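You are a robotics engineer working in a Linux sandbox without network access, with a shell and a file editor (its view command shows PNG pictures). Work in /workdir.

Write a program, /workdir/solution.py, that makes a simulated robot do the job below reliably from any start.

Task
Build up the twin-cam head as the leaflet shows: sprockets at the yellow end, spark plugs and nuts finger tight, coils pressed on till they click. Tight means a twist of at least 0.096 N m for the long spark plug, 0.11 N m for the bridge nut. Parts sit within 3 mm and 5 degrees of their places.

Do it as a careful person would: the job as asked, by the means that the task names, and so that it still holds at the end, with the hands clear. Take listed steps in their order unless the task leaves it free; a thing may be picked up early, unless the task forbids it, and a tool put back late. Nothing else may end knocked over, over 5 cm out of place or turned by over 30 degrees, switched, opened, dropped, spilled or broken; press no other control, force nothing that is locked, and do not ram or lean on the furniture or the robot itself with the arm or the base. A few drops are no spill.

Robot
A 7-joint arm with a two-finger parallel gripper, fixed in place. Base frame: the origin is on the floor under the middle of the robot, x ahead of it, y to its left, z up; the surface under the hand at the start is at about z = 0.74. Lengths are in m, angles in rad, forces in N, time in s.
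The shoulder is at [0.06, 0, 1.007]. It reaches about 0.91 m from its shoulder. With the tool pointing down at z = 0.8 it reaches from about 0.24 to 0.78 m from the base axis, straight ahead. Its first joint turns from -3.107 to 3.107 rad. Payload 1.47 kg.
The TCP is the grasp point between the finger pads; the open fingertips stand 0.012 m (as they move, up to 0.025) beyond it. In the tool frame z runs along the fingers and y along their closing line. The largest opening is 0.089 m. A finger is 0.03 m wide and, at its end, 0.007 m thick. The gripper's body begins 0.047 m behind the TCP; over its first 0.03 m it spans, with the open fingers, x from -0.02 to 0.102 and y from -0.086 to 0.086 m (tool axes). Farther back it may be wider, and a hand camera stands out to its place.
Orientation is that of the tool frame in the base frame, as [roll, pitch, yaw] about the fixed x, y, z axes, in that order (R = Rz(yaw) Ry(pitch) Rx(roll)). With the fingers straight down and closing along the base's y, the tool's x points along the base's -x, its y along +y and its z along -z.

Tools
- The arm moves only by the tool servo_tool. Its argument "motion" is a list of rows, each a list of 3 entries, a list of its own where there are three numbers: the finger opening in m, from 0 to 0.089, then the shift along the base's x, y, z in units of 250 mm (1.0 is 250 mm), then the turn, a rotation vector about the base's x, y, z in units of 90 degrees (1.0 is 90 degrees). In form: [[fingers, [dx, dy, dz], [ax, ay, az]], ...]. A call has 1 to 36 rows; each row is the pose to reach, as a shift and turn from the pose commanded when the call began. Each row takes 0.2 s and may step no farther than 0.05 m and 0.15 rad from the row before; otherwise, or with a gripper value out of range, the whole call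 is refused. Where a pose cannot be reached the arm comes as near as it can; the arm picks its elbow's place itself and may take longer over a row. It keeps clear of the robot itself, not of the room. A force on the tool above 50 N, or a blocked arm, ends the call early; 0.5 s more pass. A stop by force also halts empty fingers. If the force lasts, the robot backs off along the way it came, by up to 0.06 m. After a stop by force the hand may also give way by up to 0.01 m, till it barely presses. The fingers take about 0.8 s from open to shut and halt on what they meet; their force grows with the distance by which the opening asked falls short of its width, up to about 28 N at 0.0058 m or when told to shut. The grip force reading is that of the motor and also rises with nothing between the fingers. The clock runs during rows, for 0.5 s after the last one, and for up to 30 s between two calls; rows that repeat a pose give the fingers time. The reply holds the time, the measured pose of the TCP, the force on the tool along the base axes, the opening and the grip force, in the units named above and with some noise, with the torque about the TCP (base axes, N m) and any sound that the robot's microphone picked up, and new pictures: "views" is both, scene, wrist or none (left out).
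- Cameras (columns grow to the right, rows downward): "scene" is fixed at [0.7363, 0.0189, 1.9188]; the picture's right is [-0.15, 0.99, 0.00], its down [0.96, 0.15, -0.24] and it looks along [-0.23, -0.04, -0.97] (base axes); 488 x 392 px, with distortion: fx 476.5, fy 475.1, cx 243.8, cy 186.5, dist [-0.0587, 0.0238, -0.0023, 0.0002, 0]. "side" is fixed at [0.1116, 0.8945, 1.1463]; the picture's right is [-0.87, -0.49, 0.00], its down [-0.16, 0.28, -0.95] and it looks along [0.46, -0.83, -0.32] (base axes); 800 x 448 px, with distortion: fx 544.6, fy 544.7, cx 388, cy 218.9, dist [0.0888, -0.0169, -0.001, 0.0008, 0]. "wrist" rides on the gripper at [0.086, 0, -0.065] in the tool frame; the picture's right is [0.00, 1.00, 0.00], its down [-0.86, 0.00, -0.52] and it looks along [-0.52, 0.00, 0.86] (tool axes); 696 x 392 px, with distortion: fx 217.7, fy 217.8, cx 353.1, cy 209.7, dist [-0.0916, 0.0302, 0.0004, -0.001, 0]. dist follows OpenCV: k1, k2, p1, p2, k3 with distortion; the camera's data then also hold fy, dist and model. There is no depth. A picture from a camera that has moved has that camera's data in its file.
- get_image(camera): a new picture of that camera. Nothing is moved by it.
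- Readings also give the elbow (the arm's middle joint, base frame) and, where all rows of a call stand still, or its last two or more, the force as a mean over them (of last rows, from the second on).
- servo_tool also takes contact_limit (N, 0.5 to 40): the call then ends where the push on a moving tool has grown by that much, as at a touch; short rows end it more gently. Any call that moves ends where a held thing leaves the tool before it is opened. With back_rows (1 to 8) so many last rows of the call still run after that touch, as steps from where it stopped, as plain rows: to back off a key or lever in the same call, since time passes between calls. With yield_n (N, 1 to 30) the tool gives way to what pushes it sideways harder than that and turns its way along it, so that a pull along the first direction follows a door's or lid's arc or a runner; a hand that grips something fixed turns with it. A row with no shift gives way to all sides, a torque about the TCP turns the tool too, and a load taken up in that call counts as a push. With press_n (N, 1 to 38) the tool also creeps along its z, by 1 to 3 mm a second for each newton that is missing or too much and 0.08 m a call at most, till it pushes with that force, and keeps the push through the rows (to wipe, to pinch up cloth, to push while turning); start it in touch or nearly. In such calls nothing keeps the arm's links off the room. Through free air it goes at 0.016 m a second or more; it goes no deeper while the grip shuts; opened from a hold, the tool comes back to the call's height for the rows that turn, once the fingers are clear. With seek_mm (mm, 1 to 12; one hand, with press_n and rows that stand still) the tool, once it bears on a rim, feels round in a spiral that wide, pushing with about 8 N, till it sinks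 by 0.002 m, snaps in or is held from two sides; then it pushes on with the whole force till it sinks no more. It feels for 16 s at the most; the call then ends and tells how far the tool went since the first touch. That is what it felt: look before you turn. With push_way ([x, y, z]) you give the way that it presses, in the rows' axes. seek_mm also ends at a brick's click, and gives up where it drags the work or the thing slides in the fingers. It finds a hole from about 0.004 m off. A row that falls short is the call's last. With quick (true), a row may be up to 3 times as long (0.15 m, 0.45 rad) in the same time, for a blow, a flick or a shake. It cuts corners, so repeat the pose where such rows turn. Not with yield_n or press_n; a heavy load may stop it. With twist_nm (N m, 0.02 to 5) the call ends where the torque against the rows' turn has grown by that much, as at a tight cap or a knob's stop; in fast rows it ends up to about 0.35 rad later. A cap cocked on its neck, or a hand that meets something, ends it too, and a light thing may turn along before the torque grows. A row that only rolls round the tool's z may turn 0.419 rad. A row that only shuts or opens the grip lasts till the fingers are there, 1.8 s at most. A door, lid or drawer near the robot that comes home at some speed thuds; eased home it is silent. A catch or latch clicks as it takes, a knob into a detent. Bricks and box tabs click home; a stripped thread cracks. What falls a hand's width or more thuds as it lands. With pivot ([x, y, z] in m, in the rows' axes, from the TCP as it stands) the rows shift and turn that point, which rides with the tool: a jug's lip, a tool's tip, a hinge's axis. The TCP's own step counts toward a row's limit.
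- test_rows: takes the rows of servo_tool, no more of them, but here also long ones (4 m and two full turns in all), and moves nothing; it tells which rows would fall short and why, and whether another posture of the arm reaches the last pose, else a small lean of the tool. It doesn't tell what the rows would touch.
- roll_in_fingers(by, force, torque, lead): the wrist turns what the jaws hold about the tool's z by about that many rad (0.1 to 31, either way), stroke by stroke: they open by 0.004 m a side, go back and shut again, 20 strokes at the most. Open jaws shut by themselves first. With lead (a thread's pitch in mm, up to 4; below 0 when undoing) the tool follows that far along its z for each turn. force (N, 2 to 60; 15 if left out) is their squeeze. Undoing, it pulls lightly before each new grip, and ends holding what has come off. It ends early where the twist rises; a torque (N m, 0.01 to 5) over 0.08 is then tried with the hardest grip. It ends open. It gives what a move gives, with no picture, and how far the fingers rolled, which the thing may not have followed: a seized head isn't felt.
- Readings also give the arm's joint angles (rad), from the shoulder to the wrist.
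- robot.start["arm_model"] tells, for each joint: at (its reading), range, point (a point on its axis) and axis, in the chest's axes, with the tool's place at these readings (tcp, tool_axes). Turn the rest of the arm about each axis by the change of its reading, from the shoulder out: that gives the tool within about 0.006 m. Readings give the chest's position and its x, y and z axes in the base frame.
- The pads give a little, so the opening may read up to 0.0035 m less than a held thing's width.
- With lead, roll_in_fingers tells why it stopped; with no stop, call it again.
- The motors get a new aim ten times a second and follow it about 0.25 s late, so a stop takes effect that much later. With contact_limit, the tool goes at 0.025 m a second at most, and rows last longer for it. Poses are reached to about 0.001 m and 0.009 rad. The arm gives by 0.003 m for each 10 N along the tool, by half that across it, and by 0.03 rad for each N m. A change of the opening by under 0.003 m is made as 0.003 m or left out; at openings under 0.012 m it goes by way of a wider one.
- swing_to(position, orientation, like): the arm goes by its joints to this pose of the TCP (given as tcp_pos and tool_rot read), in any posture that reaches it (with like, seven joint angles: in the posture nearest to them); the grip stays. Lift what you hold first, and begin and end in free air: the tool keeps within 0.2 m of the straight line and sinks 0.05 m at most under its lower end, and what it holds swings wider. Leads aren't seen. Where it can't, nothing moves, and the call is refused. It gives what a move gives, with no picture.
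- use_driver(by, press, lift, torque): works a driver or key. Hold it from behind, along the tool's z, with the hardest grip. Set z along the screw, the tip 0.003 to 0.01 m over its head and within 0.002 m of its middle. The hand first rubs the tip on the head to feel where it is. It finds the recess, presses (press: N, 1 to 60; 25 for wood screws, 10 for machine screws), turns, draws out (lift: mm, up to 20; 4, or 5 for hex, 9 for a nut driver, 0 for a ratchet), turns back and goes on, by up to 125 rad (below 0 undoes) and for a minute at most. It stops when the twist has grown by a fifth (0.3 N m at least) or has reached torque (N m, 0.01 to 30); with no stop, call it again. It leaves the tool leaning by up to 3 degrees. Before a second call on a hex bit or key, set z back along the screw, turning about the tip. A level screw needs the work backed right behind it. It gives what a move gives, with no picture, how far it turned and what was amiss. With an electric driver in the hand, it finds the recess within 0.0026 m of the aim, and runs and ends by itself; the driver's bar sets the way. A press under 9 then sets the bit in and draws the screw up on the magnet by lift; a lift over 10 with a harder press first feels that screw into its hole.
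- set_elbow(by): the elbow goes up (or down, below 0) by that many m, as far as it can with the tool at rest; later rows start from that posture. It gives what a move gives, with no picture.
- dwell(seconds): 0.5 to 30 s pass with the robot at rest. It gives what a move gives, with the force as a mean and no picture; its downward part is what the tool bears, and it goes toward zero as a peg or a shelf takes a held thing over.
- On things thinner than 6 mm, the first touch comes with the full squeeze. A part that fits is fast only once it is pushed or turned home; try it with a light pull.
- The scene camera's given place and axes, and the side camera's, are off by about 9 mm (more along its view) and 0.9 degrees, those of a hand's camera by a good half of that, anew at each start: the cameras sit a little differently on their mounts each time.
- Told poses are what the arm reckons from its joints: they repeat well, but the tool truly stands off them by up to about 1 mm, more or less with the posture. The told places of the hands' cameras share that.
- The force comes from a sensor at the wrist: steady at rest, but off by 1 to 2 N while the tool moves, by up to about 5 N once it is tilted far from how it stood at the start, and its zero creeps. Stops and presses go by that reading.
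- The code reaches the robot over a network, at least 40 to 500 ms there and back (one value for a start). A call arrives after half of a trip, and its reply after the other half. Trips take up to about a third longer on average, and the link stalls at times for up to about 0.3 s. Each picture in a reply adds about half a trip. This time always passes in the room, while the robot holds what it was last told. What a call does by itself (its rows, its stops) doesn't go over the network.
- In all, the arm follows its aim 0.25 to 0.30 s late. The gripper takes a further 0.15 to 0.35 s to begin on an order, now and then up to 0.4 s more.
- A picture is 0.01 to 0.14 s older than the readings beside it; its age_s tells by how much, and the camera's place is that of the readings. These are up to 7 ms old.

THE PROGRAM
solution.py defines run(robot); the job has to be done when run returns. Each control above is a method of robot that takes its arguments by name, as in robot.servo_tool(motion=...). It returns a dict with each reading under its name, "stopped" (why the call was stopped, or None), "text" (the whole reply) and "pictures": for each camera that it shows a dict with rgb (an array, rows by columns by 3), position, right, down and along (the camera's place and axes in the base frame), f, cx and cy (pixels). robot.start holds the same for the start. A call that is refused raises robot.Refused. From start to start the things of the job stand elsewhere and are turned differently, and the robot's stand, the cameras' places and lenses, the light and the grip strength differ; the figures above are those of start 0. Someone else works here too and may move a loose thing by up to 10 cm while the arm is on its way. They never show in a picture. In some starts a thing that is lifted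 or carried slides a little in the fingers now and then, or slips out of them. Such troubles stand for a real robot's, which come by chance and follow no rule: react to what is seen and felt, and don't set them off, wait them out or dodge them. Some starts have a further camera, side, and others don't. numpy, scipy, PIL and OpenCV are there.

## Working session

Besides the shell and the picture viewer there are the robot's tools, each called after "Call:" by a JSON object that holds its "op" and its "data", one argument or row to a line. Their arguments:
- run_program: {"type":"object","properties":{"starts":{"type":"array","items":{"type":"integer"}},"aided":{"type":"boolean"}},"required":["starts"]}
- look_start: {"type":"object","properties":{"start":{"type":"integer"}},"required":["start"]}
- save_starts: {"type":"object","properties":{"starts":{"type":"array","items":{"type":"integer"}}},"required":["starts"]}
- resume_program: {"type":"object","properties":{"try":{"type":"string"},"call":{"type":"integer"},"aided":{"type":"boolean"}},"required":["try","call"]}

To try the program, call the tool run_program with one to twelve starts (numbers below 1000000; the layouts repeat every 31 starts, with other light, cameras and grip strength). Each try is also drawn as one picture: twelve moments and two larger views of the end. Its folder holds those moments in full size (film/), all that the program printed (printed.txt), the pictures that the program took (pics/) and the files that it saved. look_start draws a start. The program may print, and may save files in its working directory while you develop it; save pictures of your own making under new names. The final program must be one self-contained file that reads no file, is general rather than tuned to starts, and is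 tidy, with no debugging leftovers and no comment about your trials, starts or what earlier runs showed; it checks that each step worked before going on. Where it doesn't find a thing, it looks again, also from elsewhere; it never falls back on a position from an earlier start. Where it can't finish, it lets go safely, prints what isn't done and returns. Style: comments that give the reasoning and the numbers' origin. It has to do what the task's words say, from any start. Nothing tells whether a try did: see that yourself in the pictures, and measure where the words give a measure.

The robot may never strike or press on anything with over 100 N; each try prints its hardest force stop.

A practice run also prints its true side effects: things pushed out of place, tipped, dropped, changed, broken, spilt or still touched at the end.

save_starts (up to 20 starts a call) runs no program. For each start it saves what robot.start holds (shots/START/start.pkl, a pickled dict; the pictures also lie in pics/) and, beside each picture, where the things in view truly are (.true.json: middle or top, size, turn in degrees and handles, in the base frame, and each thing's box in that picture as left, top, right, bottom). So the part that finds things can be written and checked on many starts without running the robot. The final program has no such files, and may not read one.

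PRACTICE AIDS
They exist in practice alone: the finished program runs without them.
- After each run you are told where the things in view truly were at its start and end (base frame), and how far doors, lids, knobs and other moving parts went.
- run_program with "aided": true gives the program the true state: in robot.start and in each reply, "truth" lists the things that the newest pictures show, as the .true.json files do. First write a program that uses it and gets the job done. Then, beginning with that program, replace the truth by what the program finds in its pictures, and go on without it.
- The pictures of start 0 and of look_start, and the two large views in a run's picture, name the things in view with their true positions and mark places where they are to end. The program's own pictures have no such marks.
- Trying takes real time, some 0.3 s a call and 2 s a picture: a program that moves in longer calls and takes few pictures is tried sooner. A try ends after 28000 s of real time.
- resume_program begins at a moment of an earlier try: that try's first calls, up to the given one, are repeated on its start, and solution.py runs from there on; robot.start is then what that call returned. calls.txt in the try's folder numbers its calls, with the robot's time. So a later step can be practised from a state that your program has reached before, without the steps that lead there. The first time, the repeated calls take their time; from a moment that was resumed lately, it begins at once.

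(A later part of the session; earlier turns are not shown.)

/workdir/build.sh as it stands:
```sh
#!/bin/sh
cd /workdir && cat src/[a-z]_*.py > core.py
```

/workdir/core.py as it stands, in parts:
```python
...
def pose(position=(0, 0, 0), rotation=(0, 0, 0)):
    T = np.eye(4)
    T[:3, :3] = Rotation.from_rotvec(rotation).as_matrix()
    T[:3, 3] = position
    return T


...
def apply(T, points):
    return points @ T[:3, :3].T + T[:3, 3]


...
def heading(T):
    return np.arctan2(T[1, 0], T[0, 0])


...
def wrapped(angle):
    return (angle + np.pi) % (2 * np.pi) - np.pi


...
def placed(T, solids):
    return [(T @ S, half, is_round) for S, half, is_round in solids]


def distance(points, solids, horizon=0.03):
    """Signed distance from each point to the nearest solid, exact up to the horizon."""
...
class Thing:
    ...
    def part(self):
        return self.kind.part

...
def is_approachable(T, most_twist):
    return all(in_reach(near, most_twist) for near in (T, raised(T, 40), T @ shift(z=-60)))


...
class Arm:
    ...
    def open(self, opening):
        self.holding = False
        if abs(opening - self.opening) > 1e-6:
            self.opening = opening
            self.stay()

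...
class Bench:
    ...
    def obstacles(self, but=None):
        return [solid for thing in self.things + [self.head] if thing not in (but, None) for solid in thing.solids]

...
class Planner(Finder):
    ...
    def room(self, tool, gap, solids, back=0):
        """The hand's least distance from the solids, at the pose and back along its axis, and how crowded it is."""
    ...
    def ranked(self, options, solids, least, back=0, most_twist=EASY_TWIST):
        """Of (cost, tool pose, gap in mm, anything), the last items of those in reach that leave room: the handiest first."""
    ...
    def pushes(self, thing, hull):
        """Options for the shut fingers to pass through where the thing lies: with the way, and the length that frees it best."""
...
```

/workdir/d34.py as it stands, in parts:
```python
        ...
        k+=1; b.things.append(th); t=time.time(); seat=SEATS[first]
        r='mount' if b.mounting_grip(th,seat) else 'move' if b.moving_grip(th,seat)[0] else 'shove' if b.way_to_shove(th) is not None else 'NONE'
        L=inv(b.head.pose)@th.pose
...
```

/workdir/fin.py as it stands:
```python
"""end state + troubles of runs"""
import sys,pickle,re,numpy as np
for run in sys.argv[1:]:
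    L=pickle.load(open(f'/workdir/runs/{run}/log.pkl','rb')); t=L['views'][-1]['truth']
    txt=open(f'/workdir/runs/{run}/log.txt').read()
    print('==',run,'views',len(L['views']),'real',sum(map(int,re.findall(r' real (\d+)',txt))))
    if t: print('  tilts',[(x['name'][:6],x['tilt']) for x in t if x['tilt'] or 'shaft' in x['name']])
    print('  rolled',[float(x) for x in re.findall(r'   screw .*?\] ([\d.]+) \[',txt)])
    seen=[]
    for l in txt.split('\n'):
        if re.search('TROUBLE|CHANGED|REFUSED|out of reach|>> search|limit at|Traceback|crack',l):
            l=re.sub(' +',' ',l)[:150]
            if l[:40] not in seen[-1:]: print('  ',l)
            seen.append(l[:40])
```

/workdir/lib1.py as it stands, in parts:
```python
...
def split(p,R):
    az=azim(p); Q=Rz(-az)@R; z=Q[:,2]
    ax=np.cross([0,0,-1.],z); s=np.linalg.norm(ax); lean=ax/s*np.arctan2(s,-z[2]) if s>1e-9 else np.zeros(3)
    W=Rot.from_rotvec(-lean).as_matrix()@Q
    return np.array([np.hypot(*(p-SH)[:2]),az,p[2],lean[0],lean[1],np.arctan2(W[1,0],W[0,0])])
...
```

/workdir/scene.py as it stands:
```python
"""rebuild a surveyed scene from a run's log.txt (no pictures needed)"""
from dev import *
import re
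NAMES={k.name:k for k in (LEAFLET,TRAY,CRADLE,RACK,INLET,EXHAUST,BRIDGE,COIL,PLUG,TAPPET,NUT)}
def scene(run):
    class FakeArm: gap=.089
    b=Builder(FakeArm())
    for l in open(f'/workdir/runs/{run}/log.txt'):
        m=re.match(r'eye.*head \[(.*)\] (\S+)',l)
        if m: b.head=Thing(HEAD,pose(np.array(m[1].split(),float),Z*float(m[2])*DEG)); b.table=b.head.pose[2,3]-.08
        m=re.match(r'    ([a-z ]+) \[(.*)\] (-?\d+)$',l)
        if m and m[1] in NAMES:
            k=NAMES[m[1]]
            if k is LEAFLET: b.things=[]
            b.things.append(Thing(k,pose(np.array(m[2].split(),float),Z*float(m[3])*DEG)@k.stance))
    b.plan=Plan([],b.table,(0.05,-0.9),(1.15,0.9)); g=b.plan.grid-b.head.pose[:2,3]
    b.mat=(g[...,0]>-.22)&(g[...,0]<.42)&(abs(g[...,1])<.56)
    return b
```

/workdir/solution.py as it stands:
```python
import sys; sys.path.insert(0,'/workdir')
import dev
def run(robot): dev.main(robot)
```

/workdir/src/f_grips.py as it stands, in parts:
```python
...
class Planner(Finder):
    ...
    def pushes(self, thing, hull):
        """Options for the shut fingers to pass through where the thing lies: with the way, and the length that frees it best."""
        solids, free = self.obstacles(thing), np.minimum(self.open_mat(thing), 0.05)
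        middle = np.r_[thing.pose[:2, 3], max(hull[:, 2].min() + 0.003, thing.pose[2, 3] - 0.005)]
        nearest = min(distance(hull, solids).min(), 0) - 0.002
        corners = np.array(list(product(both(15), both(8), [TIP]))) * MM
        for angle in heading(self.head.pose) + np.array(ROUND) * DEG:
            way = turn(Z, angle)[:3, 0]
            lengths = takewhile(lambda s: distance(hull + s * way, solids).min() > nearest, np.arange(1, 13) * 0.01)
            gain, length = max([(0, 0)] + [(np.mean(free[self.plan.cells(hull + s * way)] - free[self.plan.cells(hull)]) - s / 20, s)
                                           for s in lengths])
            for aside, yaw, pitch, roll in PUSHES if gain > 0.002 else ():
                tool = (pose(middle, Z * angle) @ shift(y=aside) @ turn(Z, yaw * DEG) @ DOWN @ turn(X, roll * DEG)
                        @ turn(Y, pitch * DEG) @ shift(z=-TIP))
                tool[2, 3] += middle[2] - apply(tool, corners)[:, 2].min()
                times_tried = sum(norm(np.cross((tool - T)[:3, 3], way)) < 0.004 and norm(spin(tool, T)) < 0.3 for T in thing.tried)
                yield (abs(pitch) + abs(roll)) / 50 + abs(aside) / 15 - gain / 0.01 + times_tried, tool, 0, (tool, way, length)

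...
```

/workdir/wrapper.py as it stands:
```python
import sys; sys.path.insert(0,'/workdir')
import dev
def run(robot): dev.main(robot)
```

```bash
cd /workdir && python3 - <<'E'
s=open('d34.py').read()
s=s.replace("rng=np","""def diagnose(self,thing):
    import collections; c=collections.Counter()
    solids, hull = self.obstacles(thing), apply(thing.pose, thing.part.hull)
    steps = np.arange(0, 0.2, 0.004); O=list(self.pushes(thing, hull))
    ways=sorted({(round(wrapped(np.arctan2(o[3][1][1],o[3][1][0])-heading(self.head.pose))/DEG),round(o[3][2]*1000)) for o in O}); best=1
    for tool, way, length in self.ranked(O, solids, 1, 40, FULL_TWIST):
        c['mid']+=1
        fingers = placed(tool, [box((-15, 15), (-10, 10), (TIP - 42, TIP))])
        gaps = np.array([distance(hull + s * way, fingers).min() for s in steps]); best=min(best,gaps.min())
        if gaps.min() > -0.004: continue
        c['overlap']+=1
        behind = steps[gaps < 0.003].max() + 0.004
        path = [pose(s * way) @ tool for s in np.linspace(-behind, length + 0.005 - behind, 7)]
        if not is_approachable(path[0], FULL_TWIST): continue
        c['reach']+=1
        if self.room(path[0], 0, solids + thing.solids, 60)[0] > 0.001: c['start']+=1
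    print('     ',ways,dict(c),round(best*1000,1))
old=open(f'd34{"a" if part is PLUG else "b"}.txt').read().split('\\n'); idx=0
rng=np""",1)
s=s.replace("        r='mount'","        idx+=1\n        if 'NONE' not in old[idx-1]: continue\n        r='mount'")
s=s.rstrip('\n')+"\n        if r=='NONE': diagnose(b,th)\n"
open('d35.py','w').write(s)
E
(OMP_NUM_THREADS=1 timeout 560 python3 d35.py COIL 10 > d35b.txt 2>&1 &) ; OMP_NUM_THREADS=1 timeout 560 python3 d35.py PLUG 10 > d35a.txt 2>&1; cat d35a.txt d35b.txt
```

```text
104 PLUG [-117.  -27.] [-0.06 -0.99 -0.1 ] gap 2.6 NONE 19
      [(-180, 40), (-165, 40), (-150, 40), (-135, 50), (-120, 50), (-105, 70), (-90, 100), (105, 100), (120, 60), (135, 50), (150, 40), (165, 40)] {'mid': 123, 'overlap': 100, 'reach': 93} -10.0
104 PLUG [  8. -98.] [-0.97 -0.21 -0.1 ] gap 0.3 NONE 17
      [(-165, 20), (-150, 50), (-135, 60), (-120, 60), (-105, 50), (-90, 40), (-75, 30), (-60, 20), (-45, 20), (-30, 30), (-15, 40)] {'mid': 65, 'overlap': 64, 'reach': 63} -9.9
104 PLUG [-114.   61.] [-0.03 -0.99 -0.1 ] gap 0.9 NONE 15
      [(-180, 30), (-165, 30), (-150, 30), (-135, 40), (-120, 80), (-105, 120), (105, 10), (120, 80), (135, 40), (150, 30), (165, 30)] {'mid': 164, 'overlap': 145, 'reach': 135} -10.0
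100 PLUG [ -92. -101.] [ 0.99 -0.01 -0.1 ] gap 4.4 NONE 4
      [(-180, 30), (165, 30)] {'mid': 1, 'overlap': 1, 'reach': 1} -8.5
100 PLUG [ 11. -96.] [ 0.99 -0.09 -0.1 ] gap 1.3 NONE 14
      [(-165, 40), (-150, 30), (-135, 30), (-120, 20), (-105, 20), (-90, 20), (-75, 20), (-60, 30), (-45, 40), (-30, 60), (-15, 70)] {} 1000
100 PLUG [-116.   16.] [-0.01  0.99 -0.1 ] gap 2.8 NONE 19
      [(-180, 30), (-165, 40), (-150, 40), (-135, 40), (-120, 60), (-105, 80), (-90, 80), (90, 50), (105, 60), (120, 50), (135, 40), (150, 40), (165, 30)] {'mid': 32, 'overlap': 26, 'reach': 26} -6.8
100 PLUG [ 119. -101.] [-0.06  0.99 -0.1 ] gap 8.4 NONE 9
      [(-165, 10), (-150, 10), (-135, 10), (-120, 50), (-105, 50), (-90, 40), (75, 120)] {'mid': 23, 'overlap': 23, 'reach': 23, 'start': 6} -9.9
103 PLUG [108. 132.] [ 0.02  0.99 -0.1 ] gap 7.9 NONE 11
      [(-180, 30), (-165, 30), (-150, 10), (90, 20), (105, 40), (120, 40), (135, 40), (150, 50), (165, 50)] {'mid': 60, 'overlap': 60, 'reach': 51} -10.0
103 PLUG [77. 99.] [-0.99 -0.13 -0.1 ] gap 6.5 NONE 12
      [(45, 10), (60, 20), (75, 40), (90, 70), (105, 60), (120, 60), (135, 60), (150, 80), (165, 90)] {} 1000
103 PLUG [ -7. 118.] [ 0.86 -0.5  -0.1 ] gap 11.8 NONE 11
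      [(0, 30), (15, 70), (30, 60), (45, 40), (60, 30), (75, 30), (90, 30), (105, 40), (120, 40)] {'mid': 30, 'overlap': 30, 'reach': 30} -10.0
104 COIL [45. 99.] [-1.    0.02  0.05] gap 0.2 NONE 29
      [(15, 100), (30, 90), (45, 70), (60, 60), (75, 50), (90, 50), (105, 50), (120, 60), (135, 70), (150, 100), (165, 120)] {'mid': 40, 'overlap': 40, 'reach': 40} -10.0
100 COIL [  -1. -113.] [-1.    0.08  0.05] gap 9.8 NONE 26
      [(-180, 120), (-165, 100), (-150, 60), (-135, 40), (-120, 30), (-105, 30), (-90, 30), (-75, 30), (-60, 30), (-45, 40), (-30, 60), (-15, 70)] {'mid': 18, 'overlap': 18, 'reach': 12} -10.0
100 COIL [139. -15.] [-0.19  0.98  0.05] gap 10.9 NONE 24
      [(-60, 20), (-45, 40), (-30, 40), (-15, 30), (0, 30), (15, 30), (30, 30), (45, 40), (60, 50), (75, 80), (90, 120)] {'mid': 75, 'overlap': 73, 'reach': 68} -10.0
103 COIL [116. -99.] [0.2  0.98 0.05] gap 2.9 NONE 6
      [(-105, 60), (-90, 30)] {'mid': 36, 'overlap': 36, 'reach': 33} -10.0
103 COIL [113. -98.] [-0.07 -1.    0.05] gap 0.3 NONE 3
      [] {} 1000
103 COIL [ 21. 122.] [0.84 0.53 0.05] gap 5.3 NONE 23
      [(30, 20), (45, 20), (60, 20), (75, 20), (90, 20), (105, 20), (120, 20), (135, 20), (150, 30), (165, 40)] {'mid': 66, 'overlap': 65, 'reach': 65} -10.0
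```

```bash
cd /workdir && python3 - <<'E'
s=open('src/f_grips.py').read()
s=s.replace("np.arange(1, 13) * 0.01)","np.arange(1, 19) * 0.01)").replace("- s / 20, s)","- s / 40, s)").replace("if gain > 0.002 else ()","if gain > 0.001 else ()").replace("length + 0.005 - behind, 7)","length + 0.005 - behind, 9)")
open('src/f_grips.py','w').write(s)
E
./build.sh; (OMP_NUM_THREADS=1 timeout 560 python3 d35.py COIL 10 > d35b.txt 2>&1 &) ; OMP_NUM_THREADS=1 timeout 560 python3 d35.py PLUG 10 > d35a.txt 2>&1; cat d35a.txt d35b.txt
```

```text
104 PLUG [-117.  -27.] [-0.06 -0.99 -0.1 ] gap 2.6 NONE 19
      [(-180, 40), (-165, 40), (-150, 40), (-135, 50), (-120, 50), (-105, 70), (-90, 100), (90, 100), (105, 100), (120, 60), (135, 50), (150, 40), (165, 40)] {'mid': 128, 'overlap': 101, 'reach': 94} -10.0
104 PLUG [  8. -98.] [-0.97 -0.21 -0.1 ] gap 0.3 NONE 17
      [(-165, 30), (-150, 50), (-135, 70), (-120, 60), (-105, 50), (-90, 40), (-75, 30), (-60, 20), (-45, 20), (-30, 30), (-15, 40), (0, 110)] {'mid': 74, 'overlap': 72, 'reach': 71, 'start': 6} -9.9
104 PLUG [-114.   61.] [-0.03 -0.99 -0.1 ] gap 0.9 NONE 16
      [(-180, 30), (-165, 30), (-150, 30), (-135, 40), (-120, 80), (-105, 130), (-90, 180), (105, 10), (120, 80), (135, 40), (150, 30), (165, 30)] {'mid': 183, 'overlap': 158, 'reach': 142} -10.0
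100 PLUG [ -92. -101.] [ 0.99 -0.01 -0.1 ] gap 4.4 NONE 6
      [(-180, 30), (-15, 180), (150, 30), (165, 30)] {'mid': 1, 'overlap': 1, 'reach': 1} -8.5
100 PLUG [ 11. -96.] [ 0.99 -0.09 -0.1 ] gap 1.3 NONE 15
      [(-180, 130), (-165, 50), (-150, 30), (-135, 30), (-120, 20), (-105, 20), (-90, 20), (-75, 20), (-60, 30), (-45, 40), (-30, 60), (-15, 80)] {'mid': 1, 'overlap': 1} -6.3
100 PLUG [-116.   16.] [-0.01  0.99 -0.1 ] gap 2.8 NONE 19
      [(-180, 30), (-165, 40), (-150, 40), (-135, 50), (-120, 60), (-105, 90), (-90, 80), (90, 50), (105, 60), (120, 50), (135, 40), (150, 40), (165, 30)] {'mid': 32, 'overlap': 26, 'reach': 26} -6.8
100 PLUG [ 119. -101.] [-0.06  0.99 -0.1 ] gap 8.4 NONE 12
      [(-180, 10), (-165, 10), (-150, 10), (-135, 10), (-120, 50), (-105, 50), (-90, 40), (75, 130), (165, 10)] {'mid': 33, 'overlap': 32, 'reach': 32, 'start': 6} -9.9
103 PLUG [108. 132.] [ 0.02  0.99 -0.1 ] gap 7.9 NONE 11
      [(-180, 40), (-165, 30), (-150, 10), (-135, 10), (90, 20), (105, 40), (120, 40), (135, 40), (150, 50), (165, 60)] {'mid': 65, 'overlap': 65, 'reach': 52} -10.0
103 PLUG [77. 99.] [-0.99 -0.13 -0.1 ] gap 6.5 NONE 13
      [(30, 10), (45, 10), (60, 20), (75, 40), (90, 70), (105, 60), (120, 60), (135, 60), (150, 80), (165, 90)] {} 1000
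103 PLUG [ -7. 118.] [ 0.86 -0.5  -0.1 ] gap 11.8 NONE 12
      [(0, 80), (15, 70), (30, 60), (45, 40), (60, 40), (75, 30), (90, 30), (105, 40), (120, 40), (135, 10)] {'mid': 32, 'overlap': 32, 'reach': 32} -10.0
104 COIL [45. 99.] [-1.    0.02  0.05] gap 0.2 shove 29
100 COIL [  -1. -113.] [-1.    0.08  0.05] gap 9.8 NONE 26
      [(-180, 180), (-165, 100), (-150, 60), (-135, 40), (-120, 30), (-105, 30), (-90, 30), (-75, 30), (-60, 30), (-45, 40), (-30, 60), (-15, 70)] {'mid': 18, 'overlap': 18, 'reach': 12} -10.0
100 COIL [139. -15.] [-0.19  0.98  0.05] gap 10.9 shove 26
103 COIL [116. -99.] [0.2  0.98 0.05] gap 2.9 NONE 8
      [(-105, 60), (-90, 40), (-75, 20)] {'mid': 52, 'overlap': 52, 'reach': 49} -10.0
103 COIL [113. -98.] [-0.07 -1.    0.05] gap 0.3 NONE 7
      [(-105, 10), (-90, 40)] {'mid': 43, 'overlap': 43, 'reach': 41} -10.0
103 COIL [ 21. 122.] [0.84 0.53 0.05] gap 5.3 NONE 24
      [(15, 20), (30, 20), (45, 20), (60, 20), (75, 20), (90, 20), (105, 20), (120, 20), (135, 30), (150, 30), (165, 60)] {'mid': 72, 'overlap': 69, 'reach': 69} -10.0
```

```bash
cd /workdir && cp -r src src_043 && ./build.sh && (timeout 300 python3 mock.py 017_start1 0.1 3 | tail -5) && cp wrapper.py solution.py; df -h /workdir | tail -1
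```

```text
nut: it slipped out of the fingers
nut: it slipped out of the fingers
giving up on the nut
Not done: nut, nut, nut, coil, coil, levelling the cam lobes
sim 3069 real 155
/dev/vda        252G   16G   66G  20% /
```

Call:
{"op": "run_program", "data": {
  "starts": [101,104,106,107,108,109,110,111],
  "aided": true
}}

```text
start 101: the program ran to its end; ended at 2159 s after 933 calls; force stops 0; side effects: none; picture: runs/043_start101/film.png
truly, at the start (base frame, m): bucket tappet middle [0.332, 0.285, 0.753], turned 82.0 degrees; bucket tappet middle [0.799, 0.258, 0.753], turned -15.0 degrees; bucket tappet middle [0.682, 0.492, 0.753], turned -171.0 degrees; bucket tappet middle [0.443, 0.434, 0.753], turned -88.0 degrees; bucket tappet middle [0.439, 0.383, 0.753], turned 35.0 degrees; bucket tappet middle [0.372, 0.036, 0.753], turned -78.0 degrees; bucket tappet middle [0.719, 0.125, 0.753], turned -126.0 degrees; bucket tappet middle [0.404, 0.129, 0.753], turned -68.0 degrees; inlet camshaft middle [0.599, -0.338, 0.783], turned -90.0 degrees; exhaust camshaft middle [0.794, -0.384, 0.768], turned -49.0 degrees; cam bridge middle [0.441, 0.215, 0.752], turned -89.0 degrees; cam bridge middle [0.469, 0.293, 0.752], turned -92.0 degrees; long spark plug middle [0.396, -0.156, 0.788], turned -76.0 degrees; long spark plug middle [0.41, -0.214, 0.788], turned -76.0 degrees; pencil coil middle [0.389, -0.302, 0.762], turned 140.0 degrees; pencil coil middle [0.509, -0.494, 0.754], turned 161.0 degrees
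truly, at the end (base frame, m): bucket tappet middle [0.615, -0.022, 0.819], turned 37.0 degrees; bucket tappet middle [0.525, -0.058, 0.819], turned 46.0 degrees; bucket tappet middle [0.615, -0.058, 0.819], turned 64.0 degrees; bucket tappet middle [0.615, 0.058, 0.819], turned -58.0 degrees; bucket tappet middle [0.525, 0.058, 0.819], turned -86.0 degrees; bucket tappet middle [0.525, 0.022, 0.819], turned -79.0 degrees; bucket tappet middle [0.615, 0.022, 0.819], turned 173.0 degrees; bucket tappet middle [0.525, -0.022, 0.819], turned -82.0 degrees; inlet camshaft middle [0.525, -0.018, 0.847], turned -90.0 degrees; exhaust camshaft middle [0.615, -0.009, 0.847], turned -90.0 degrees; cam bridge middle [0.57, 0.092, 0.86], turned -90.0 degrees; cam bridge middle [0.569, -0.092, 0.86], turned -90.0 degrees; long spark plug middle [0.57, 0.04, 0.848], turned -46.0 degrees; long spark plug middle [0.57, -0.04, 0.848], turned -46.0 degrees; pencil coil middle [0.564, 0.04, 0.894], turned -90.0 degrees; pencil coil middle [0.563, -0.04, 0.894], turned -91.0 degrees
The head is built up.

start 104: the program ran to its end; ended at 2277 s after 988 calls; force stops 0; side effects: none; picture: runs/043_start104/film.png
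truly, at the start (base frame, m): bucket tappet middle [0.387, 0.416, 0.753], turned -146.0 degrees; bucket tappet middle [0.531, 0.478, 0.753], turned -105.0 degrees; bucket tappet middle [0.441, 0.387, 0.753], turned 115.0 degrees; bucket tappet middle [0.648, 0.105, 0.753], turned -98.0 degrees; bucket tappet middle [0.688, -0.017, 0.753], turned -131.0 degrees; bucket tappet middle [0.417, 0.322, 0.753], turned -29.0 degrees; bucket tappet middle [0.403, 0.081, 0.753], turned -129.0 degrees; bucket tappet middle [0.708, 0.272, 0.753], turned 136.0 degrees; inlet camshaft middle [0.538, -0.338, 0.783], turned -77.0 degrees; exhaust camshaft middle [0.691, -0.361, 0.768], turned -60.0 degrees; cam bridge middle [0.383, 0.178, 0.752], turned -74.0 degrees; cam bridge middle [0.432, 0.257, 0.752], turned -90.0 degrees; long spark plug middle [0.364, -0.088, 0.788], turned -84.0 degrees; long spark plug middle [0.37, -0.148, 0.788], turned -84.0 degrees; pencil coil middle [0.306, -0.228, 0.759], turned -180.0 degrees; pencil coil middle [0.351, -0.475, 0.754], turned -175.0 degrees
truly, at the end (base frame, m): bucket tappet middle [0.565, 0.058, 0.819], turned -116.0 degrees; bucket tappet middle [0.475, -0.058, 0.819], turned -73.0 degrees; bucket tappet middle [0.475, 0.058, 0.819], turned -5.0 degrees; bucket tappet middle [0.565, 0.022, 0.819], turned -85.0 degrees; bucket tappet middle [0.475, -0.022, 0.819], turned -86.0 degrees; bucket tappet middle [0.565, -0.023, 0.819], turned -75.0 degrees; bucket tappet middle [0.475, 0.022, 0.819], turned 64.0 degrees; bucket tappet middle [0.565, -0.058, 0.819], turned 102.0 degrees; inlet camshaft middle [0.475, -0.018, 0.847], turned -90.0 degrees; exhaust camshaft middle [0.565, -0.01, 0.847], turned -90.0 degrees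; cam bridge middle [0.52, 0.092, 0.86], turned -90.0 degrees; cam bridge middle [0.521, -0.092, 0.86], turned -90.0 degrees; long spark plug middle [0.52, 0.04, 0.848], turned -53.0 degrees; long spark plug middle [0.52, -0.04, 0.848], turned -46.0 degrees; pencil coil middle [0.514, 0.04, 0.894], turned -90.0 degrees; pencil coil middle [0.514, -0.04, 0.894], turned -90.0 degrees
tappet: it slipped out of the fingers
coil: stopped in row 9: the arm was blocked (hand on something outside); the commanded pose is now the measured one
The head is built up.

start 106: the program ran to its end; ended at 2482 s after 1063 calls; force stops 0; side effects: none; picture: runs/043_start106/film.png
truly, at the start (base frame, m): bucket tappet middle [0.777, 0.402, 0.753], turned -28.0 degrees; bucket tappet middle [0.565, 0.456, 0.753], turned -17.0 degrees; bucket tappet middle [0.519, 0.177, 0.753], turned 141.0 degrees; bucket tappet middle [0.44, 0.402, 0.753], turned 138.0 degrees; bucket tappet middle [0.369, 0.358, 0.753], turned -49.0 degrees; bucket tappet middle [0.556, 0.356, 0.753], turned 34.0 degrees; bucket tappet middle [0.426, 0.352, 0.753], turned -95.0 degrees; bucket tappet middle [0.728, 0.028, 0.753], turned -123.0 degrees; inlet camshaft middle [0.599, -0.304, 0.783], turned -70.0 degrees; exhaust camshaft middle [0.681, -0.266, 0.783], turned -70.0 degrees; cam bridge middle [0.439, 0.093, 0.752], turned -164.0 degrees; cam bridge middle [0.377, 0.069, 0.752], turned 5.0 degrees; long spark plug middle [0.414, -0.175, 0.788], turned -82.0 degrees; long spark plug middle [0.422, -0.234, 0.788], turned -82.0 degrees; pencil coil middle [0.38, -0.342, 0.754], turned -69.0 degrees; pencil coil middle [0.371, -0.427, 0.754], turned -58.0 degrees
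truly, at the end (base frame, m): bucket tappet middle [0.615, -0.058, 0.819], turned -126.0 degrees; bucket tappet middle [0.525, -0.058, 0.819], turned 13.0 degrees; bucket tappet middle [0.525, 0.022, 0.819], turned 82.0 degrees; bucket tappet middle [0.615, 0.058, 0.819], turned 168.0 degrees; bucket tappet middle [0.525, 0.058, 0.819], turned -170.0 degrees; bucket tappet middle [0.525, -0.022, 0.819], turned 34.0 degrees; bucket tappet middle [0.615, -0.022, 0.819], turned -140.0 degrees; bucket tappet middle [0.615, 0.022, 0.819], turned -78.0 degrees; inlet camshaft middle [0.525, -0.018, 0.847], turned -90.0 degrees; exhaust camshaft middle [0.615, -0.01, 0.847], turned -90.0 degrees; cam bridge middle [0.57, 0.092, 0.86], turned -90.0 degrees; cam bridge middle [0.569, -0.092, 0.86], turned -90.0 degrees; long spark plug middle [0.57, 0.04, 0.848], turned -52.0 degrees; long spark plug middle [0.57, -0.04, 0.848], turned -52.0 degrees; pencil coil middle [0.563, -0.04, 0.894], turned -90.0 degrees; pencil coil middle [0.564, 0.04, 0.894], turned -90.0 degrees
tappet: it slipped out of the fingers
tappet: it slipped out of the fingers
nut: it slipped out of the fingers
coil: it slipped out of the fingers
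The head is built up.

start 107: the program ran to its end; ended at 2419 s after 1088 calls; force stops 1, the hardest at 50 N; side effects: none; picture: runs/043_start107/film.png
truly, at the start (base frame, m): bucket tappet middle [0.479, 0.173, 0.753], turned -58.0 degrees; bucket tappet middle [0.484, 0.368, 0.753], turned -34.0 degrees; bucket tappet middle [0.734, 0.081, 0.753], turned -7.0 degrees; bucket tappet middle [0.746, 0.168, 0.753], turned -169.0 degrees; bucket tappet middle [0.771, 0.298, 0.753], turned -169.0 degrees; bucket tappet middle [0.536, 0.424, 0.753], turned -88.0 degrees; bucket tappet middle [0.405, 0.194, 0.753], turned -160.0 degrees; bucket tappet middle [0.744, -0.001, 0.753], turned -16.0 degrees; inlet camshaft middle [0.62, -0.263, 0.783], turned -90.0 degrees; exhaust camshaft middle [0.822, -0.369, 0.764], turned 103.0 degrees; cam bridge middle [0.485, 0.273, 0.752], turned 98.0 degrees; cam bridge middle [0.453, -0.009, 0.752], turned 146.0 degrees; long spark plug middle [0.521, -0.152, 0.788], turned -109.0 degrees; long spark plug middle [0.502, -0.209, 0.788], turned -109.0 degrees; pencil coil middle [0.417, -0.221, 0.754], turned -59.0 degrees; pencil coil middle [0.5, -0.298, 0.764], turned -26.0 degrees
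truly, at the end (base frame, m): bucket tappet middle [0.575, 0.072, 0.819], turned -79.0 degrees; bucket tappet middle [0.665, 0.028, 0.819], turned -79.0 degrees; bucket tappet middle [0.665, -0.008, 0.819], turned -85.0 degrees; bucket tappet middle [0.665, 0.072, 0.819], turned 130.0 degrees; bucket tappet middle [0.575, -0.008, 0.819], turned 86.0 degrees; bucket tappet middle [0.575, 0.108, 0.819], turned 152.0 degrees; bucket tappet middle [0.575, 0.027, 0.819], turned -176.0 degrees; inlet camshaft middle [0.575, 0.031, 0.847], turned -90.0 degrees; exhaust camshaft middle [0.665, 0.04, 0.847], turned -90.0 degrees; cam bridge middle [0.62, 0.141, 0.86], turned 90.0 degrees; cam bridge middle [0.621, -0.043, 0.86], turned 90.0 degrees; long spark plug middle [0.62, 0.09, 0.848], turned -77.0 degrees; long spark plug middle [0.62, 0.01, 0.848], turned -77.0 degrees; pencil coil middle [0.613, 0.09, 0.894], turned -91.0 degrees; pencil coil middle [0.613, 0.01, 0.894], turned -90.0 degrees; bridge nut middle [0.551, -0.042, 0.876], turned 59.0 degrees
tappet: the tappet is not where it was expected
tappet: the tappet is not where it was expected
The head is built up.

start 108: the program ran to its end; ended at 2886 s after 1203 calls; force stops 0; side effects: none; picture: runs/043_start108/film.png
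truly, at the start (base frame, m): bucket tappet middle [0.667, 0.112, 0.753], turned 79.0 degrees; bucket tappet middle [0.663, -0.036, 0.753], turned 90.0 degrees; bucket tappet middle [0.442, 0.222, 0.753], turned 133.0 degrees; bucket tappet middle [0.532, 0.514, 0.753], turned -6.0 degrees; bucket tappet middle [0.74, 0.451, 0.753], turned -18.0 degrees; bucket tappet middle [0.768, 0.313, 0.753], turned -8.0 degrees; bucket tappet middle [0.402, 0.436, 0.753], turned 138.0 degrees; bucket tappet middle [0.784, 0.244, 0.753], turned -168.0 degrees; inlet camshaft middle [0.507, -0.346, 0.783], turned -91.0 degrees; exhaust camshaft middle [0.648, -0.291, 0.764], turned 92.0 degrees; cam bridge middle [0.374, -0.027, 0.752], turned 170.0 degrees; cam bridge middle [0.32, 0.077, 0.752], turned 3.0 degrees; long spark plug middle [0.395, -0.2, 0.788], turned -90.0 degrees; long spark plug middle [0.395, -0.26, 0.788], turned -90.0 degrees; pencil coil middle [0.328, -0.299, 0.754], turned -88.0 degrees; pencil coil middle [0.396, -0.465, 0.755], turned -101.0 degrees
truly, at the end (base frame, m): bucket tappet middle [0.565, 0.022, 0.819], turned 17.0 degrees; bucket tappet middle [0.475, 0.022, 0.819], turned 119.0 degrees; bucket tappet middle [0.475, -0.022, 0.819], turned 102.0 degrees; bucket tappet middle [0.475, 0.058, 0.819], turned -126.0 degrees; bucket tappet middle [0.565, -0.058, 0.819], turned -121.0 degrees; bucket tappet middle [0.475, -0.058, 0.819], turned 40.0 degrees; bucket tappet middle [0.565, -0.022, 0.819], turned 97.0 degrees; bucket tappet middle [0.565, 0.058, 0.819], turned -106.0 degrees; inlet camshaft middle [0.475, -0.018, 0.847], turned -90.0 degrees; exhaust camshaft middle [0.565, -0.01, 0.847], turned -90.0 degrees; cam bridge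 middle [0.521, -0.092, 0.86], turned 90.0 degrees; cam bridge middle [0.521, 0.092, 0.86], turned -90.0 degrees; long spark plug middle [0.52, 0.04, 0.848], turned -60.0 degrees; long spark plug middle [0.52, -0.04, 0.848], turned -45.0 degrees; pencil coil middle [0.514, -0.04, 0.894], turned -90.0 degrees; pencil coil middle [0.514, 0.04, 0.894], turned -90.0 degrees
tappet: it slipped out of the fingers
bridge: it slipped out of the fingers
nut: it slipped out of the fingers
nut: it slipped out of the fingers
nut: there is no way to take the nut
The head is built up.

start 109: the program ran to its end; ended at 2938 s after 1295 calls; force stops 0; side effects: none; picture: runs/043_start109/film.png
truly, at the start (base frame, m): bucket tappet middle [0.715, 0.393, 0.753], turned 9.0 degrees; bucket tappet middle [0.69, 0.272, 0.753], turned 29.0 degrees; bucket tappet middle [0.518, 0.499, 0.753], turned -37.0 degrees; bucket tappet middle [0.356, 0.215, 0.753], turned 2.0 degrees; bucket tappet middle [0.333, 0.406, 0.753], turned -81.0 degrees; bucket tappet middle [0.432, 0.265, 0.753], turned 159.0 degrees; bucket tappet middle [0.632, 0.542, 0.753], turned -88.0 degrees; bucket tappet middle [0.368, 0.018, 0.753], turned -56.0 degrees; inlet camshaft middle [0.504, -0.216, 0.783], turned -102.0 degrees; exhaust camshaft middle [0.681, -0.29, 0.768], turned 146.0 degrees; cam bridge middle [0.648, 0.017, 0.752], turned 177.0 degrees; cam bridge middle [0.377, 0.312, 0.752], turned -89.0 degrees; long spark plug middle [0.342, -0.083, 0.788], turned -80.0 degrees; long spark plug middle [0.353, -0.142, 0.788], turned -80.0 degrees; pencil coil middle [0.347, -0.261, 0.764], turned 179.0 degrees; pencil coil middle [0.356, -0.338, 0.754], turned 30.0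 degrees
truly, at the end (base frame, m): bucket tappet middle [0.475, -0.008, 0.819], turned 53.0 degrees; bucket tappet middle [0.565, 0.028, 0.819], turned -15.0 degrees; bucket tappet middle [0.475, 0.108, 0.819], turned -7.0 degrees; bucket tappet middle [0.475, 0.028, 0.819], turned -27.0 degrees; bucket tappet middle [0.565, 0.108, 0.819], turned 49.0 degrees; bucket tappet middle [0.565, 0.072, 0.819], turned 141.0 degrees; bucket tappet middle [0.565, -0.008, 0.819], turned 124.0 degrees; bucket tappet middle [0.475, 0.072, 0.819], turned -43.0 degrees; inlet camshaft middle [0.475, 0.032, 0.847], turned -90.0 degrees; exhaust camshaft middle [0.565, 0.041, 0.847], turned -90.0 degrees; cam bridge middle [0.52, -0.042, 0.86], turned -90.0 degrees; cam bridge middle [0.52, 0.142, 0.86], turned -90.0 degrees; long spark plug middle [0.52, 0.09, 0.848], turned -49.0 degrees; long spark plug middle [0.52, 0.01, 0.848], turned -49.0 degrees; pencil coil middle [0.514, 0.01, 0.894], turned -90.0 degrees; pencil coil middle [0.513, 0.09, 0.894], turned -89.0 degrees
tappet: it slipped out of the fingers
tappet: it slipped out of the fingers
tappet: the fingers touched something beside the tappet
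tappet: the fingers touched something beside the tappet
tappet: the tappet is not where it was expected
tappet: it slipped out of the fingers
nut: the nut is not where it was expected
coil: the fingers shut to 25 mm on the coil
The head is built up.

start 110: the program ran to its end; ended at 2403 s after 886 calls; force stops 0; side effects: none; picture: runs/043_start110/film.png
truly, at the start (base frame, m): bucket tappet middle [0.749, 0.115, 0.753], turned 94.0 degrees; bucket tappet middle [0.458, 0.33, 0.753], turned -58.0 degrees; bucket tappet middle [0.742, -0.003, 0.753], turned 41.0 degrees; bucket tappet middle [0.373, 0.295, 0.753], turned -92.0 degrees; bucket tappet middle [0.395, 0.083, 0.753], turned 14.0 degrees; bucket tappet middle [0.509, 0.125, 0.753], turned 143.0 degrees; bucket tappet middle [0.464, 0.385, 0.753], turned -114.0 degrees; bucket tappet middle [0.566, 0.406, 0.753], turned 166.0 degrees; inlet camshaft middle [0.582, -0.412, 0.783], turned -87.0 degrees; exhaust camshaft middle [0.81, -0.403, 0.764], turned -72.0 degrees; cam bridge middle [0.415, -0.05, 0.752], turned 146.0 degrees; cam bridge middle [0.465, 0.229, 0.752], turned -91.0 degrees; long spark plug middle [0.441, -0.235, 0.788], turned -92.0 degrees; long spark plug middle [0.439, -0.295, 0.788], turned -92.0 degrees; pencil coil middle [0.459, -0.428, 0.76], turned 113.0 degrees; pencil coil middle [0.469, -0.481, 0.754], turned 32.0 degrees
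truly, at the end (base frame, m): bucket tappet middle [0.615, -0.072, 0.819], turned 34.0 degrees; bucket tappet middle [0.615, 0.008, 0.819], turned -28.0 degrees; bucket tappet middle [0.615, -0.028, 0.819], turned 82.0 degrees; bucket tappet middle [0.525, 0.008, 0.819], turned 147.0 degrees; bucket tappet middle [0.525, -0.072, 0.819], turned -2.0 degrees; bucket tappet middle [0.525, -0.028, 0.819], turned 111.0 degrees; bucket tappet middle [0.525, -0.108, 0.819], turned -85.0 degrees; bucket tappet middle [0.615, -0.108, 0.819], turned 59.0 degrees; inlet camshaft middle [0.525, -0.069, 0.847], turned -90.0 degrees; exhaust camshaft middle [0.615, -0.06, 0.847], turned -90.0 degrees; cam bridge middle [0.571, 0.042, 0.86], turned 90.0 degrees; cam bridge middle [0.57, -0.142, 0.86], turned -90.0 degrees; long spark plug middle [0.57, -0.01, 0.848], turned -62.0 degrees; long spark plug middle [0.57, -0.09, 0.848], turned -61.0 degrees; pencil coil middle [0.564, -0.01, 0.894], turned -90.0 degrees; pencil coil middle [0.564, -0.09, 0.894], turned -90.0 degrees
exhaust camshaft: there is no way to take the exhaust camshaft
The head is built up.

start 111: the program ran to its end; ended at 2286 s after 1032 calls; force stops 0; side effects: none; picture: runs/043_start111/film.png
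truly, at the start (base frame, m): bucket tappet middle [0.467, 0.178, 0.753], turned -106.0 degrees; bucket tappet middle [0.619, -0.199, 0.753], turned 91.0 degrees; bucket tappet middle [0.4, 0.055, 0.753], turned 58.0 degrees; bucket tappet middle [0.346, 0.223, 0.753], turned 178.0 degrees; bucket tappet middle [0.758, -0.037, 0.753], turned 76.0 degrees; bucket tappet middle [0.554, 0.185, 0.753], turned -113.0 degrees; bucket tappet middle [0.274, 0.017, 0.753], turned -106.0 degrees; bucket tappet middle [0.318, -0.207, 0.753], turned 41.0 degrees; inlet camshaft middle [0.454, -0.569, 0.783], turned -101.0 degrees; exhaust camshaft middle [0.544, -0.578, 0.783], turned -101.0 degrees; cam bridge middle [0.261, -0.244, 0.752], turned 177.0 degrees; cam bridge middle [0.384, -0.059, 0.752], turned -70.0 degrees; long spark plug middle [0.289, -0.517, 0.788], turned -80.0 degrees; long spark plug middle [0.3, -0.576, 0.788], turned -80.0 degrees; pencil coil middle [0.272, -0.728, 0.754], turned -61.0 degrees; pencil coil middle [0.364, -0.753, 0.76], turned -40.0 degrees
truly, at the end (base frame, m): bucket tappet middle [0.425, -0.242, 0.819], turned 149.0 degrees; bucket tappet middle [0.515, -0.278, 0.819], turned 106.0 degrees; bucket tappet middle [0.425, -0.322, 0.819], turned -17.0 degrees; bucket tappet middle [0.425, -0.358, 0.819], turned 28.0 degrees; bucket tappet middle [0.515, -0.322, 0.819], turned 95.0 degrees; bucket tappet middle [0.515, -0.242, 0.819], turned 128.0 degrees; bucket tappet middle [0.515, -0.358, 0.819], turned 177.0 degrees; bucket tappet middle [0.425, -0.278, 0.819], turned 56.0 degrees; inlet camshaft middle [0.425, -0.318, 0.847], turned -90.0 degrees; exhaust camshaft middle [0.515, -0.31, 0.847], turned -90.0 degrees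; cam bridge middle [0.469, -0.392, 0.86], turned -90.0 degrees; cam bridge middle [0.47, -0.208, 0.86], turned -90.0 degrees; long spark plug middle [0.47, -0.26, 0.848], turned -49.0 degrees; long spark plug middle [0.47, -0.34, 0.848], turned -65.0 degrees; pencil coil middle [0.463, -0.34, 0.894], turned -90.0 degrees; pencil coil middle [0.464, -0.26, 0.894], turned -90.0 degrees
tappet: the tappet is not where it was expected
coil: the fingers shut to 31 mm on the coil
coil: the fingers shut to 31 mm on the coil
coil: the fingers shut to 31 mm on the coil
coil: the fingers shut to 31 mm on the coil
coil: the fingers shut to 31 mm on the coil
The head is built up.
```

```bash
cd /workdir; python3 fin.py 043_start101 043_start104 043_start106 043_start107 043_start108 043_start109 043_start110 043_start111 | cut -c1-170; grep -h -B5 "^   screw" runs/043_start104/log.txt | cut -c1-130
```

```text
== 043_start101 views 195 real 2819
  tilts [('inlet ', 0), ('exhaus', 0)]
  rolled [25.58, 25.58, 38.14, 38.14, 38.78, 38.05]
== 043_start104 views 212 real 2971
  tilts [('inlet ', 0), ('exhaus', 0)]
  rolled [25.58, 25.58, 39.36, 38.14, 38.77, 38.1]
   !! TROUBLE insert it slipped out of the fingers 499
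   >> search tappet F_TAPPET [ 0.6238 -0.0214 0.8513] z[-0. -0. 1.] x[ 0.88 -0.48 0. ] 500
    grip [106] kept 0.29 best 0.72 gap 0.0369 CHANGED [ 1.4 -0.2 6.3] [ 0. 5.3 -0. ]
   !! TROUBLE examine stopped in row 9: the arm was blocked (hand on something outside); the commanded pose is now the measured one 2088
== 043_start106 views 233 real 3180
  tilts [('inlet ', 0), ('exhaus', 0)]
  rolled [25.58, 25.58, 38.14, 38.14, 38.78, 38.05]
   !! TROUBLE insert it slipped out of the fingers 344
   >> search tappet F_TAPPET [0.5181 0.1762 0.7677] z[-0.01 -0. 1. ] x[ 1. -0. 0.01] 345
   !! TROUBLE take it slipped out of the fingers 790
   >> search tappet F_TAPPET [0.7754 0.4009 0.7685] z[-0. 0. 1.] x[ 1. -0. 0.] 791
   !! TROUBLE insert it slipped out of the fingers 1603
   >> search nut F_NUT [0.6858 0.039 0.8481] z[ 0. -0.01 1. ] x[ 0.99 0.16 -0. ] 1604
   !! TROUBLE examine the nut is not where it was expected 1636
    grip [179] kept 0.46 best 0.69 gap 0.0221 CHANGED [-0.3 -0.1 -0.3] [ 6.4 -1.1 -0. ]
    grip [205] kept 0.29 best 0.61 gap 0.0161 CHANGED [-0.3 2. 4. ] [-3. 0.5 0. ]
   !! TROUBLE insert it slipped out of the fingers 2247
   >> search coil F_COIL [ 0.5081 -0.3696 0.7728] z[ 0.16 0.99 -0.02] x[-0.97 0.16 0.17] 2248
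== 043_start107 views 245 real 3133
  tilts [('inlet ', 0), ('exhaus', 0)]
  rolled [25.58, 25.58, 38.14, 38.14, 38.8, 39.36]
   !! TROUBLE take the tappet is not where it was expected 409
   >> search tappet TAPPET [0.4047 0.1931 0.7532] z[0. 0. 1.] x[1. 0. 0.] 409
   !! TROUBLE examine the tappet is not where it was expected 840
   >> search tappet TAPPET [ 0.8359 -0.4651 0.7534] z[0. 0. 1.] x[1. 0. 0.] 840
   !! TROUBLE examine the tappet is not where it was expected 856
    stop feel 1347 [0.5542, 0.1425, 0.9086] F [4.0, 1.1, -3.3] Tz -0.05 g 0.0133 stopped in row 5: the force on the tool passed its limit at 50 N (the re
== 043_start108 views 273 real 3561
  tilts [('inlet ', 0), ('exhaus', 0)]
  rolled [25.58, 25.58, 38.14, 39.36, 38.77, 39.26]
    REFUSED it found no way there; nothing moved [ 0.455 -0. 1.031] [-0. -0.68 0. 2.66 0. 0.62 0. ]
   !! TROUBLE insert it slipped out of the fingers 685
   >> search tappet F_TAPPET [0.6052 0.1394 0.8221] z[ 0. -0.01 1. ] x[0.56 0.83 0. ] 686
   !! TROUBLE insert it slipped out of the fingers 1253
   >> search bridge F_BRIDGE [0.3905 0.0213 0.8643] z[0.03 0.04 1. ] x[ 0.3 0.95 -0.05] 1255
   !! TROUBLE take it slipped out of the fingers 1744
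   >> search nut F_NUT [0.3689 0.3071 0.7609] z[0. 0. 1.] x[ 1. 0. -0.] 1745
   !! TROUBLE examine the nut is not where it was expected 1770
    stop move 1846 [0.3419, 0.2801, 0.8392] F [0.4, -0.1, -0.7] Tz -0.01 g 0.0888 None ["out of reach, approached as far as the arm can: row 1 (row 1: th
   !! TROUBLE insert it slipped out of the fingers 2100
   >> search nut F_NUT [ 0.638 -0.0266 0.8352] z[ 0. -0. 1.] x[ 1. -0.06 -0. ] 2102
   !! TROUBLE bring there is no way to take the nut 2143
== 043_start109 views 307 real 3693
  tilts [('inlet ', 0), ('exhaus', 0)]
  rolled [25.58, 25.58, 39.36, 38.14, 38.71, 38.05]
   !! TROUBLE insert it slipped out of the fingers 522
   >> search tappet F_TAPPET [0.3493 0.3116 0.7933] z[-0. -0.01 1. ] x[0.97 0.25 0. ] 524
   !! TROUBLE insert it slipped out of the fingers 893
   >> search tappet F_TAPPET [0.637 0.0771 0.8438] z[0. 0.01 1. ] x[-0.07 -1. 0.01] 895
   !! TROUBLE examine the tappet is not where it was expected 926
   !! TROUBLE take the fingers touched something beside the tappet 978
    REFUSED it found no way there; nothing moved [0.421 0.401 1.03 ] [ 0.84 -0.14 0. 2.23 0. 0.51 0. ]
   !! TROUBLE examine the tappet is not where it was expected 1110
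   >> search tappet F_TAPPET [0.4481 0.431 0.7594] z[-0.02 -0.79 0.62] x[ 0.79 -0.39 -0.48] 1110
   !! TROUBLE insert it slipped out of the fingers 1283
   >> search tappet F_TAPPET [0.5897 0.2041 0.8636] z[-0. -0.01 1. ] x[0.83 0.56 0. ] 1284
   !! TROUBLE examine the nut is not where it was expected 2090
   >> search nut NUT [0.3576 0.4553 0.7464] z[0. 0. 1.] x[1. 0. 0.] 2090
   !! TROUBLE examine the nut is not where it was expected 2110
   !! TROUBLE take the fingers shut to 25 mm on the coil 2562
    stop move 2573 [0.3267, -0.3015, 0.8351] F [0.1, -0.2, -1.4] Tz 0.01 g 0.0888 None ["out of reach, approached as far as the arm can: row 1 (row 1: th
== 043_start110 views 185 real 2998
  tilts [('inlet ', 0), ('exhaus', 0)]
  rolled [25.58, 25.58, 38.14, 39.36, 38.83, 38.03]
   !! TROUBLE bring there is no way to take the exhaust camshaft 928
== 043_start111 views 218 real 2870
  tilts [('inlet ', 0), ('exhaus', 0)]
  rolled [25.58, 25.58, 38.14, 38.14, 38.82, 38.14]
   !! TROUBLE take the tappet is not where it was expected 484
   >> search tappet TAPPET [ 0.7578 -0.0366 0.7534] z[0. 0. 1.] x[1. 0. 0.] 484
    grip [148] kept 0.5 best 0.84 gap 0.0225 CHANGED [0.6 1.1 0.3] [-3.3 0.6 -0. ]
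   !! TROUBLE take the fingers shut to 31 mm on the coil 1952
   stroke 186 [0.5202, 0.0401, 0.8606] F [-0.2, 0.5, -0.2] T [-0.03, -0.02, 0.02] g 0.0183 q7 -0.763
   stroke 189 [0.5202, 0.0398, 0.8605] F [-0.1, 0.5, -0.2] T [-0.06, -0.02, 0.01] g 0.024 q7 -1.799
  stop stroke 195 [0.5201, 0.04, 0.8604] F [-0.3, 0.7, -0.2] Tz -0.17 g 0.0159 stopped in row 20: the torque grew by the amount as
   stroke 197 [0.5198, 0.0396, 0.8594] F [-0.2, 0.1, -0.2] T [-0.01, -0.03, 0.01] g 0.0249 q7 -1.703
  stop stroke 199 [0.52, 0.0405, 0.8594] F [0.0, 0.3, -0.2] Tz 0.06 g 0.0165 stopped in row 5: the torque grew by the amount asked
   screw  [0.52   0.0405 0.8594] gap 0.024 F [-0.2, 0.1, -0.2] T [-0.02, -0.05, 0.0] 25.58 ['mean force: [-0.23, 0.18, -0.14]']
--
   stroke 303 [0.5199, -0.04, 0.861] F [-2.1, -1.6, 0.6] T [-0.02, 0.01, 0.02] g 0.0159 q7 -0.723
   stroke 305 [0.5201, -0.0397, 0.8612] F [-0.3, 0.4, -0.4] T [-0.05, -0.06, 0.0] g 0.0249 q7 -1.765
  stop stroke 310 [0.5201, -0.0398, 0.8611] F [-0.3, 0.8, -0.2] Tz -0.14 g 0.0159 stopped in row 14: the torque grew by the amount
   stroke 313 [0.5212, -0.0399, 0.8601] F [0.1, 0.3, -0.3] T [-0.04, 0.01, 0.0] g 0.0249 q7 -1.977
  stop stroke 315 [0.5202, -0.0401, 0.8598] F [-1.3, 0.2, 0.0] Tz 0.06 g 0.0165 stopped in row 5: the torque grew by the amount as
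   screw  [ 0.5202 -0.0401  0.8598] gap 0.024 F [-0.6, 0.5, -0.1] T [-0.07, -0.1, 0.0] 25.58 ['mean force: [-0.53, 0.3, -0.11]']
--
   stroke 1184 [0.4511, 0.0919, 0.9003] F [-0.3, -0.4, 0.1] T [0.08, -0.09, 0.08] g 0.0132 q7 -0.586
   stroke 1186 [0.4517, 0.0919, 0.9007] F [-0.5, -0.2, 0.0] T [0.03, -0.07, 0.01] g 0.0204 q7 -1.625
  stop stroke 1188 [0.4514, 0.0916, 0.9006] F [-0.4, -0.7, -0.1] Tz -0.11 g 0.0129 stopped in row 4: the torque grew by the amount
   stroke 1189 [0.4514, 0.0916, 0.9006] F [0.0, -0.3, -0.3] T [0.05, 0.0, 0.01] g 0.0204 q7 -1.581
   stroke 1195 [0.4512, 0.0922, 0.9005] F [0.1, -0.4, 0.0] T [0.06, -0.02, 0.19] g 0.0135 q7 -0.375
   screw  [0.4512 0.0921 0.9005] gap 0.0195 F [-0.3, -0.2, -0.2] T [0.03, -0.05, 0.0] 39.36 ['mean force: [-0.12, -0.3, -0.04]']
--
   stroke 1303 [0.5894, 0.0927, 0.8989] F [2.4, 1.0, 0.3] T [0.1, -0.06, 0.02] g 0.0129 q7 -0.911
   stroke 1305 [0.5883, 0.0924, 0.8992] F [-0.1, 0.0, -0.2] T [0.0, 0.0, 0.0] g 0.0204 q7 -1.923
  stop stroke 1308 [0.5888, 0.0924, 0.899] F [-0.4, 0.0, -0.1] Tz -0.13 g 0.0129 stopped in row 12: the torque grew by the amount 
   stroke 1310 [0.5891, 0.0921, 0.9004] F [-0.2, -0.3, 0.1] T [0.05, -0.02, 0.01] g 0.0204 q7 -2.302
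   stroke 1316 [0.5891, 0.0926, 0.9003] F [0.4, 0.1, -0.2] T [0.04, 0.01, 0.21] g 0.0132 q7 -1.115
   screw  [0.5891 0.0926 0.9003] gap 0.0204 F [0.0, -0.1, 0.0] T [0.02, 0.02, 0.0] 38.14 ['mean force: [0.09, -0.18, -0.05]']
--
   stroke 1505 [0.4529, -0.0871, 0.9001] F [0.0, 0.3, -0.3] T [0.04, -0.01, -0.01] g 0.0132 q7 1.653
   stroke 1508 [0.4473, -0.0889, 0.9002] F [0.0, -0.2, -0.6] T [0.05, 0.01, 0.0] g 0.0204 q7 0.438
  stop stroke 1511 [0.4493, -0.0873, 0.9] F [-0.5, -0.3, -0.2] Tz -0.06 g 0.0132 stopped in row 10: the torque grew by the amount 
   stroke 1512 [0.447, -0.0886, 0.9002] F [-0.4, 0.1, -0.2] T [0.0, -0.06, 0.01] g 0.0204 q7 0.442
   stroke 1518 [0.4527, -0.0869, 0.9003] F [-0.2, -0.7, -0.6] T [0.08, -0.13, 0.04] g 0.0147 q7 1.655
   screw  [ 0.4527 -0.0869  0.9003] gap 0.0201 F [-0.5, -0.1, -0.4] T [0.04, -0.07, 0.0] 38.77 ['mean force: [-0.29, -0.35, -0.46]
--
   stroke 1693 [0.5929, -0.0881, 0.9016] F [2.2, 0.0, 0.1] T [0.05, -0.09, 0.03] g 0.0147 q7 -0.97
   stroke 1695 [0.5866, -0.0874, 0.9016] F [-0.2, -0.1, -0.3] T [0.05, -0.04, 0.01] g 0.0195 q7 -2.154
  stop stroke 1700 [0.5921, -0.0878, 0.9011] F [-0.1, 0.1, 0.3] Tz -0.08 g 0.0129 stopped in row 18: the torque grew by the amount
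   stroke 1702 [0.5869, -0.0872, 0.9006] F [-0.2, 0.2, 0.0] T [0.01, -0.04, -0.01] g 0.0204 q7 -2.157
   stroke 1708 [0.5926, -0.0883, 0.9008] F [1.2, -0.6, 0.2] T [0.04, -0.08, 0.25] g 0.0132 q7 -0.972
   screw  [ 0.5926 -0.0883  0.9008] gap 0.0204 F [-0.3, 0.2, -0.2] T [0.02, -0.06, 0.0] 38.1 ['mean force: [-0.25, 0.08, -0.1]']
```

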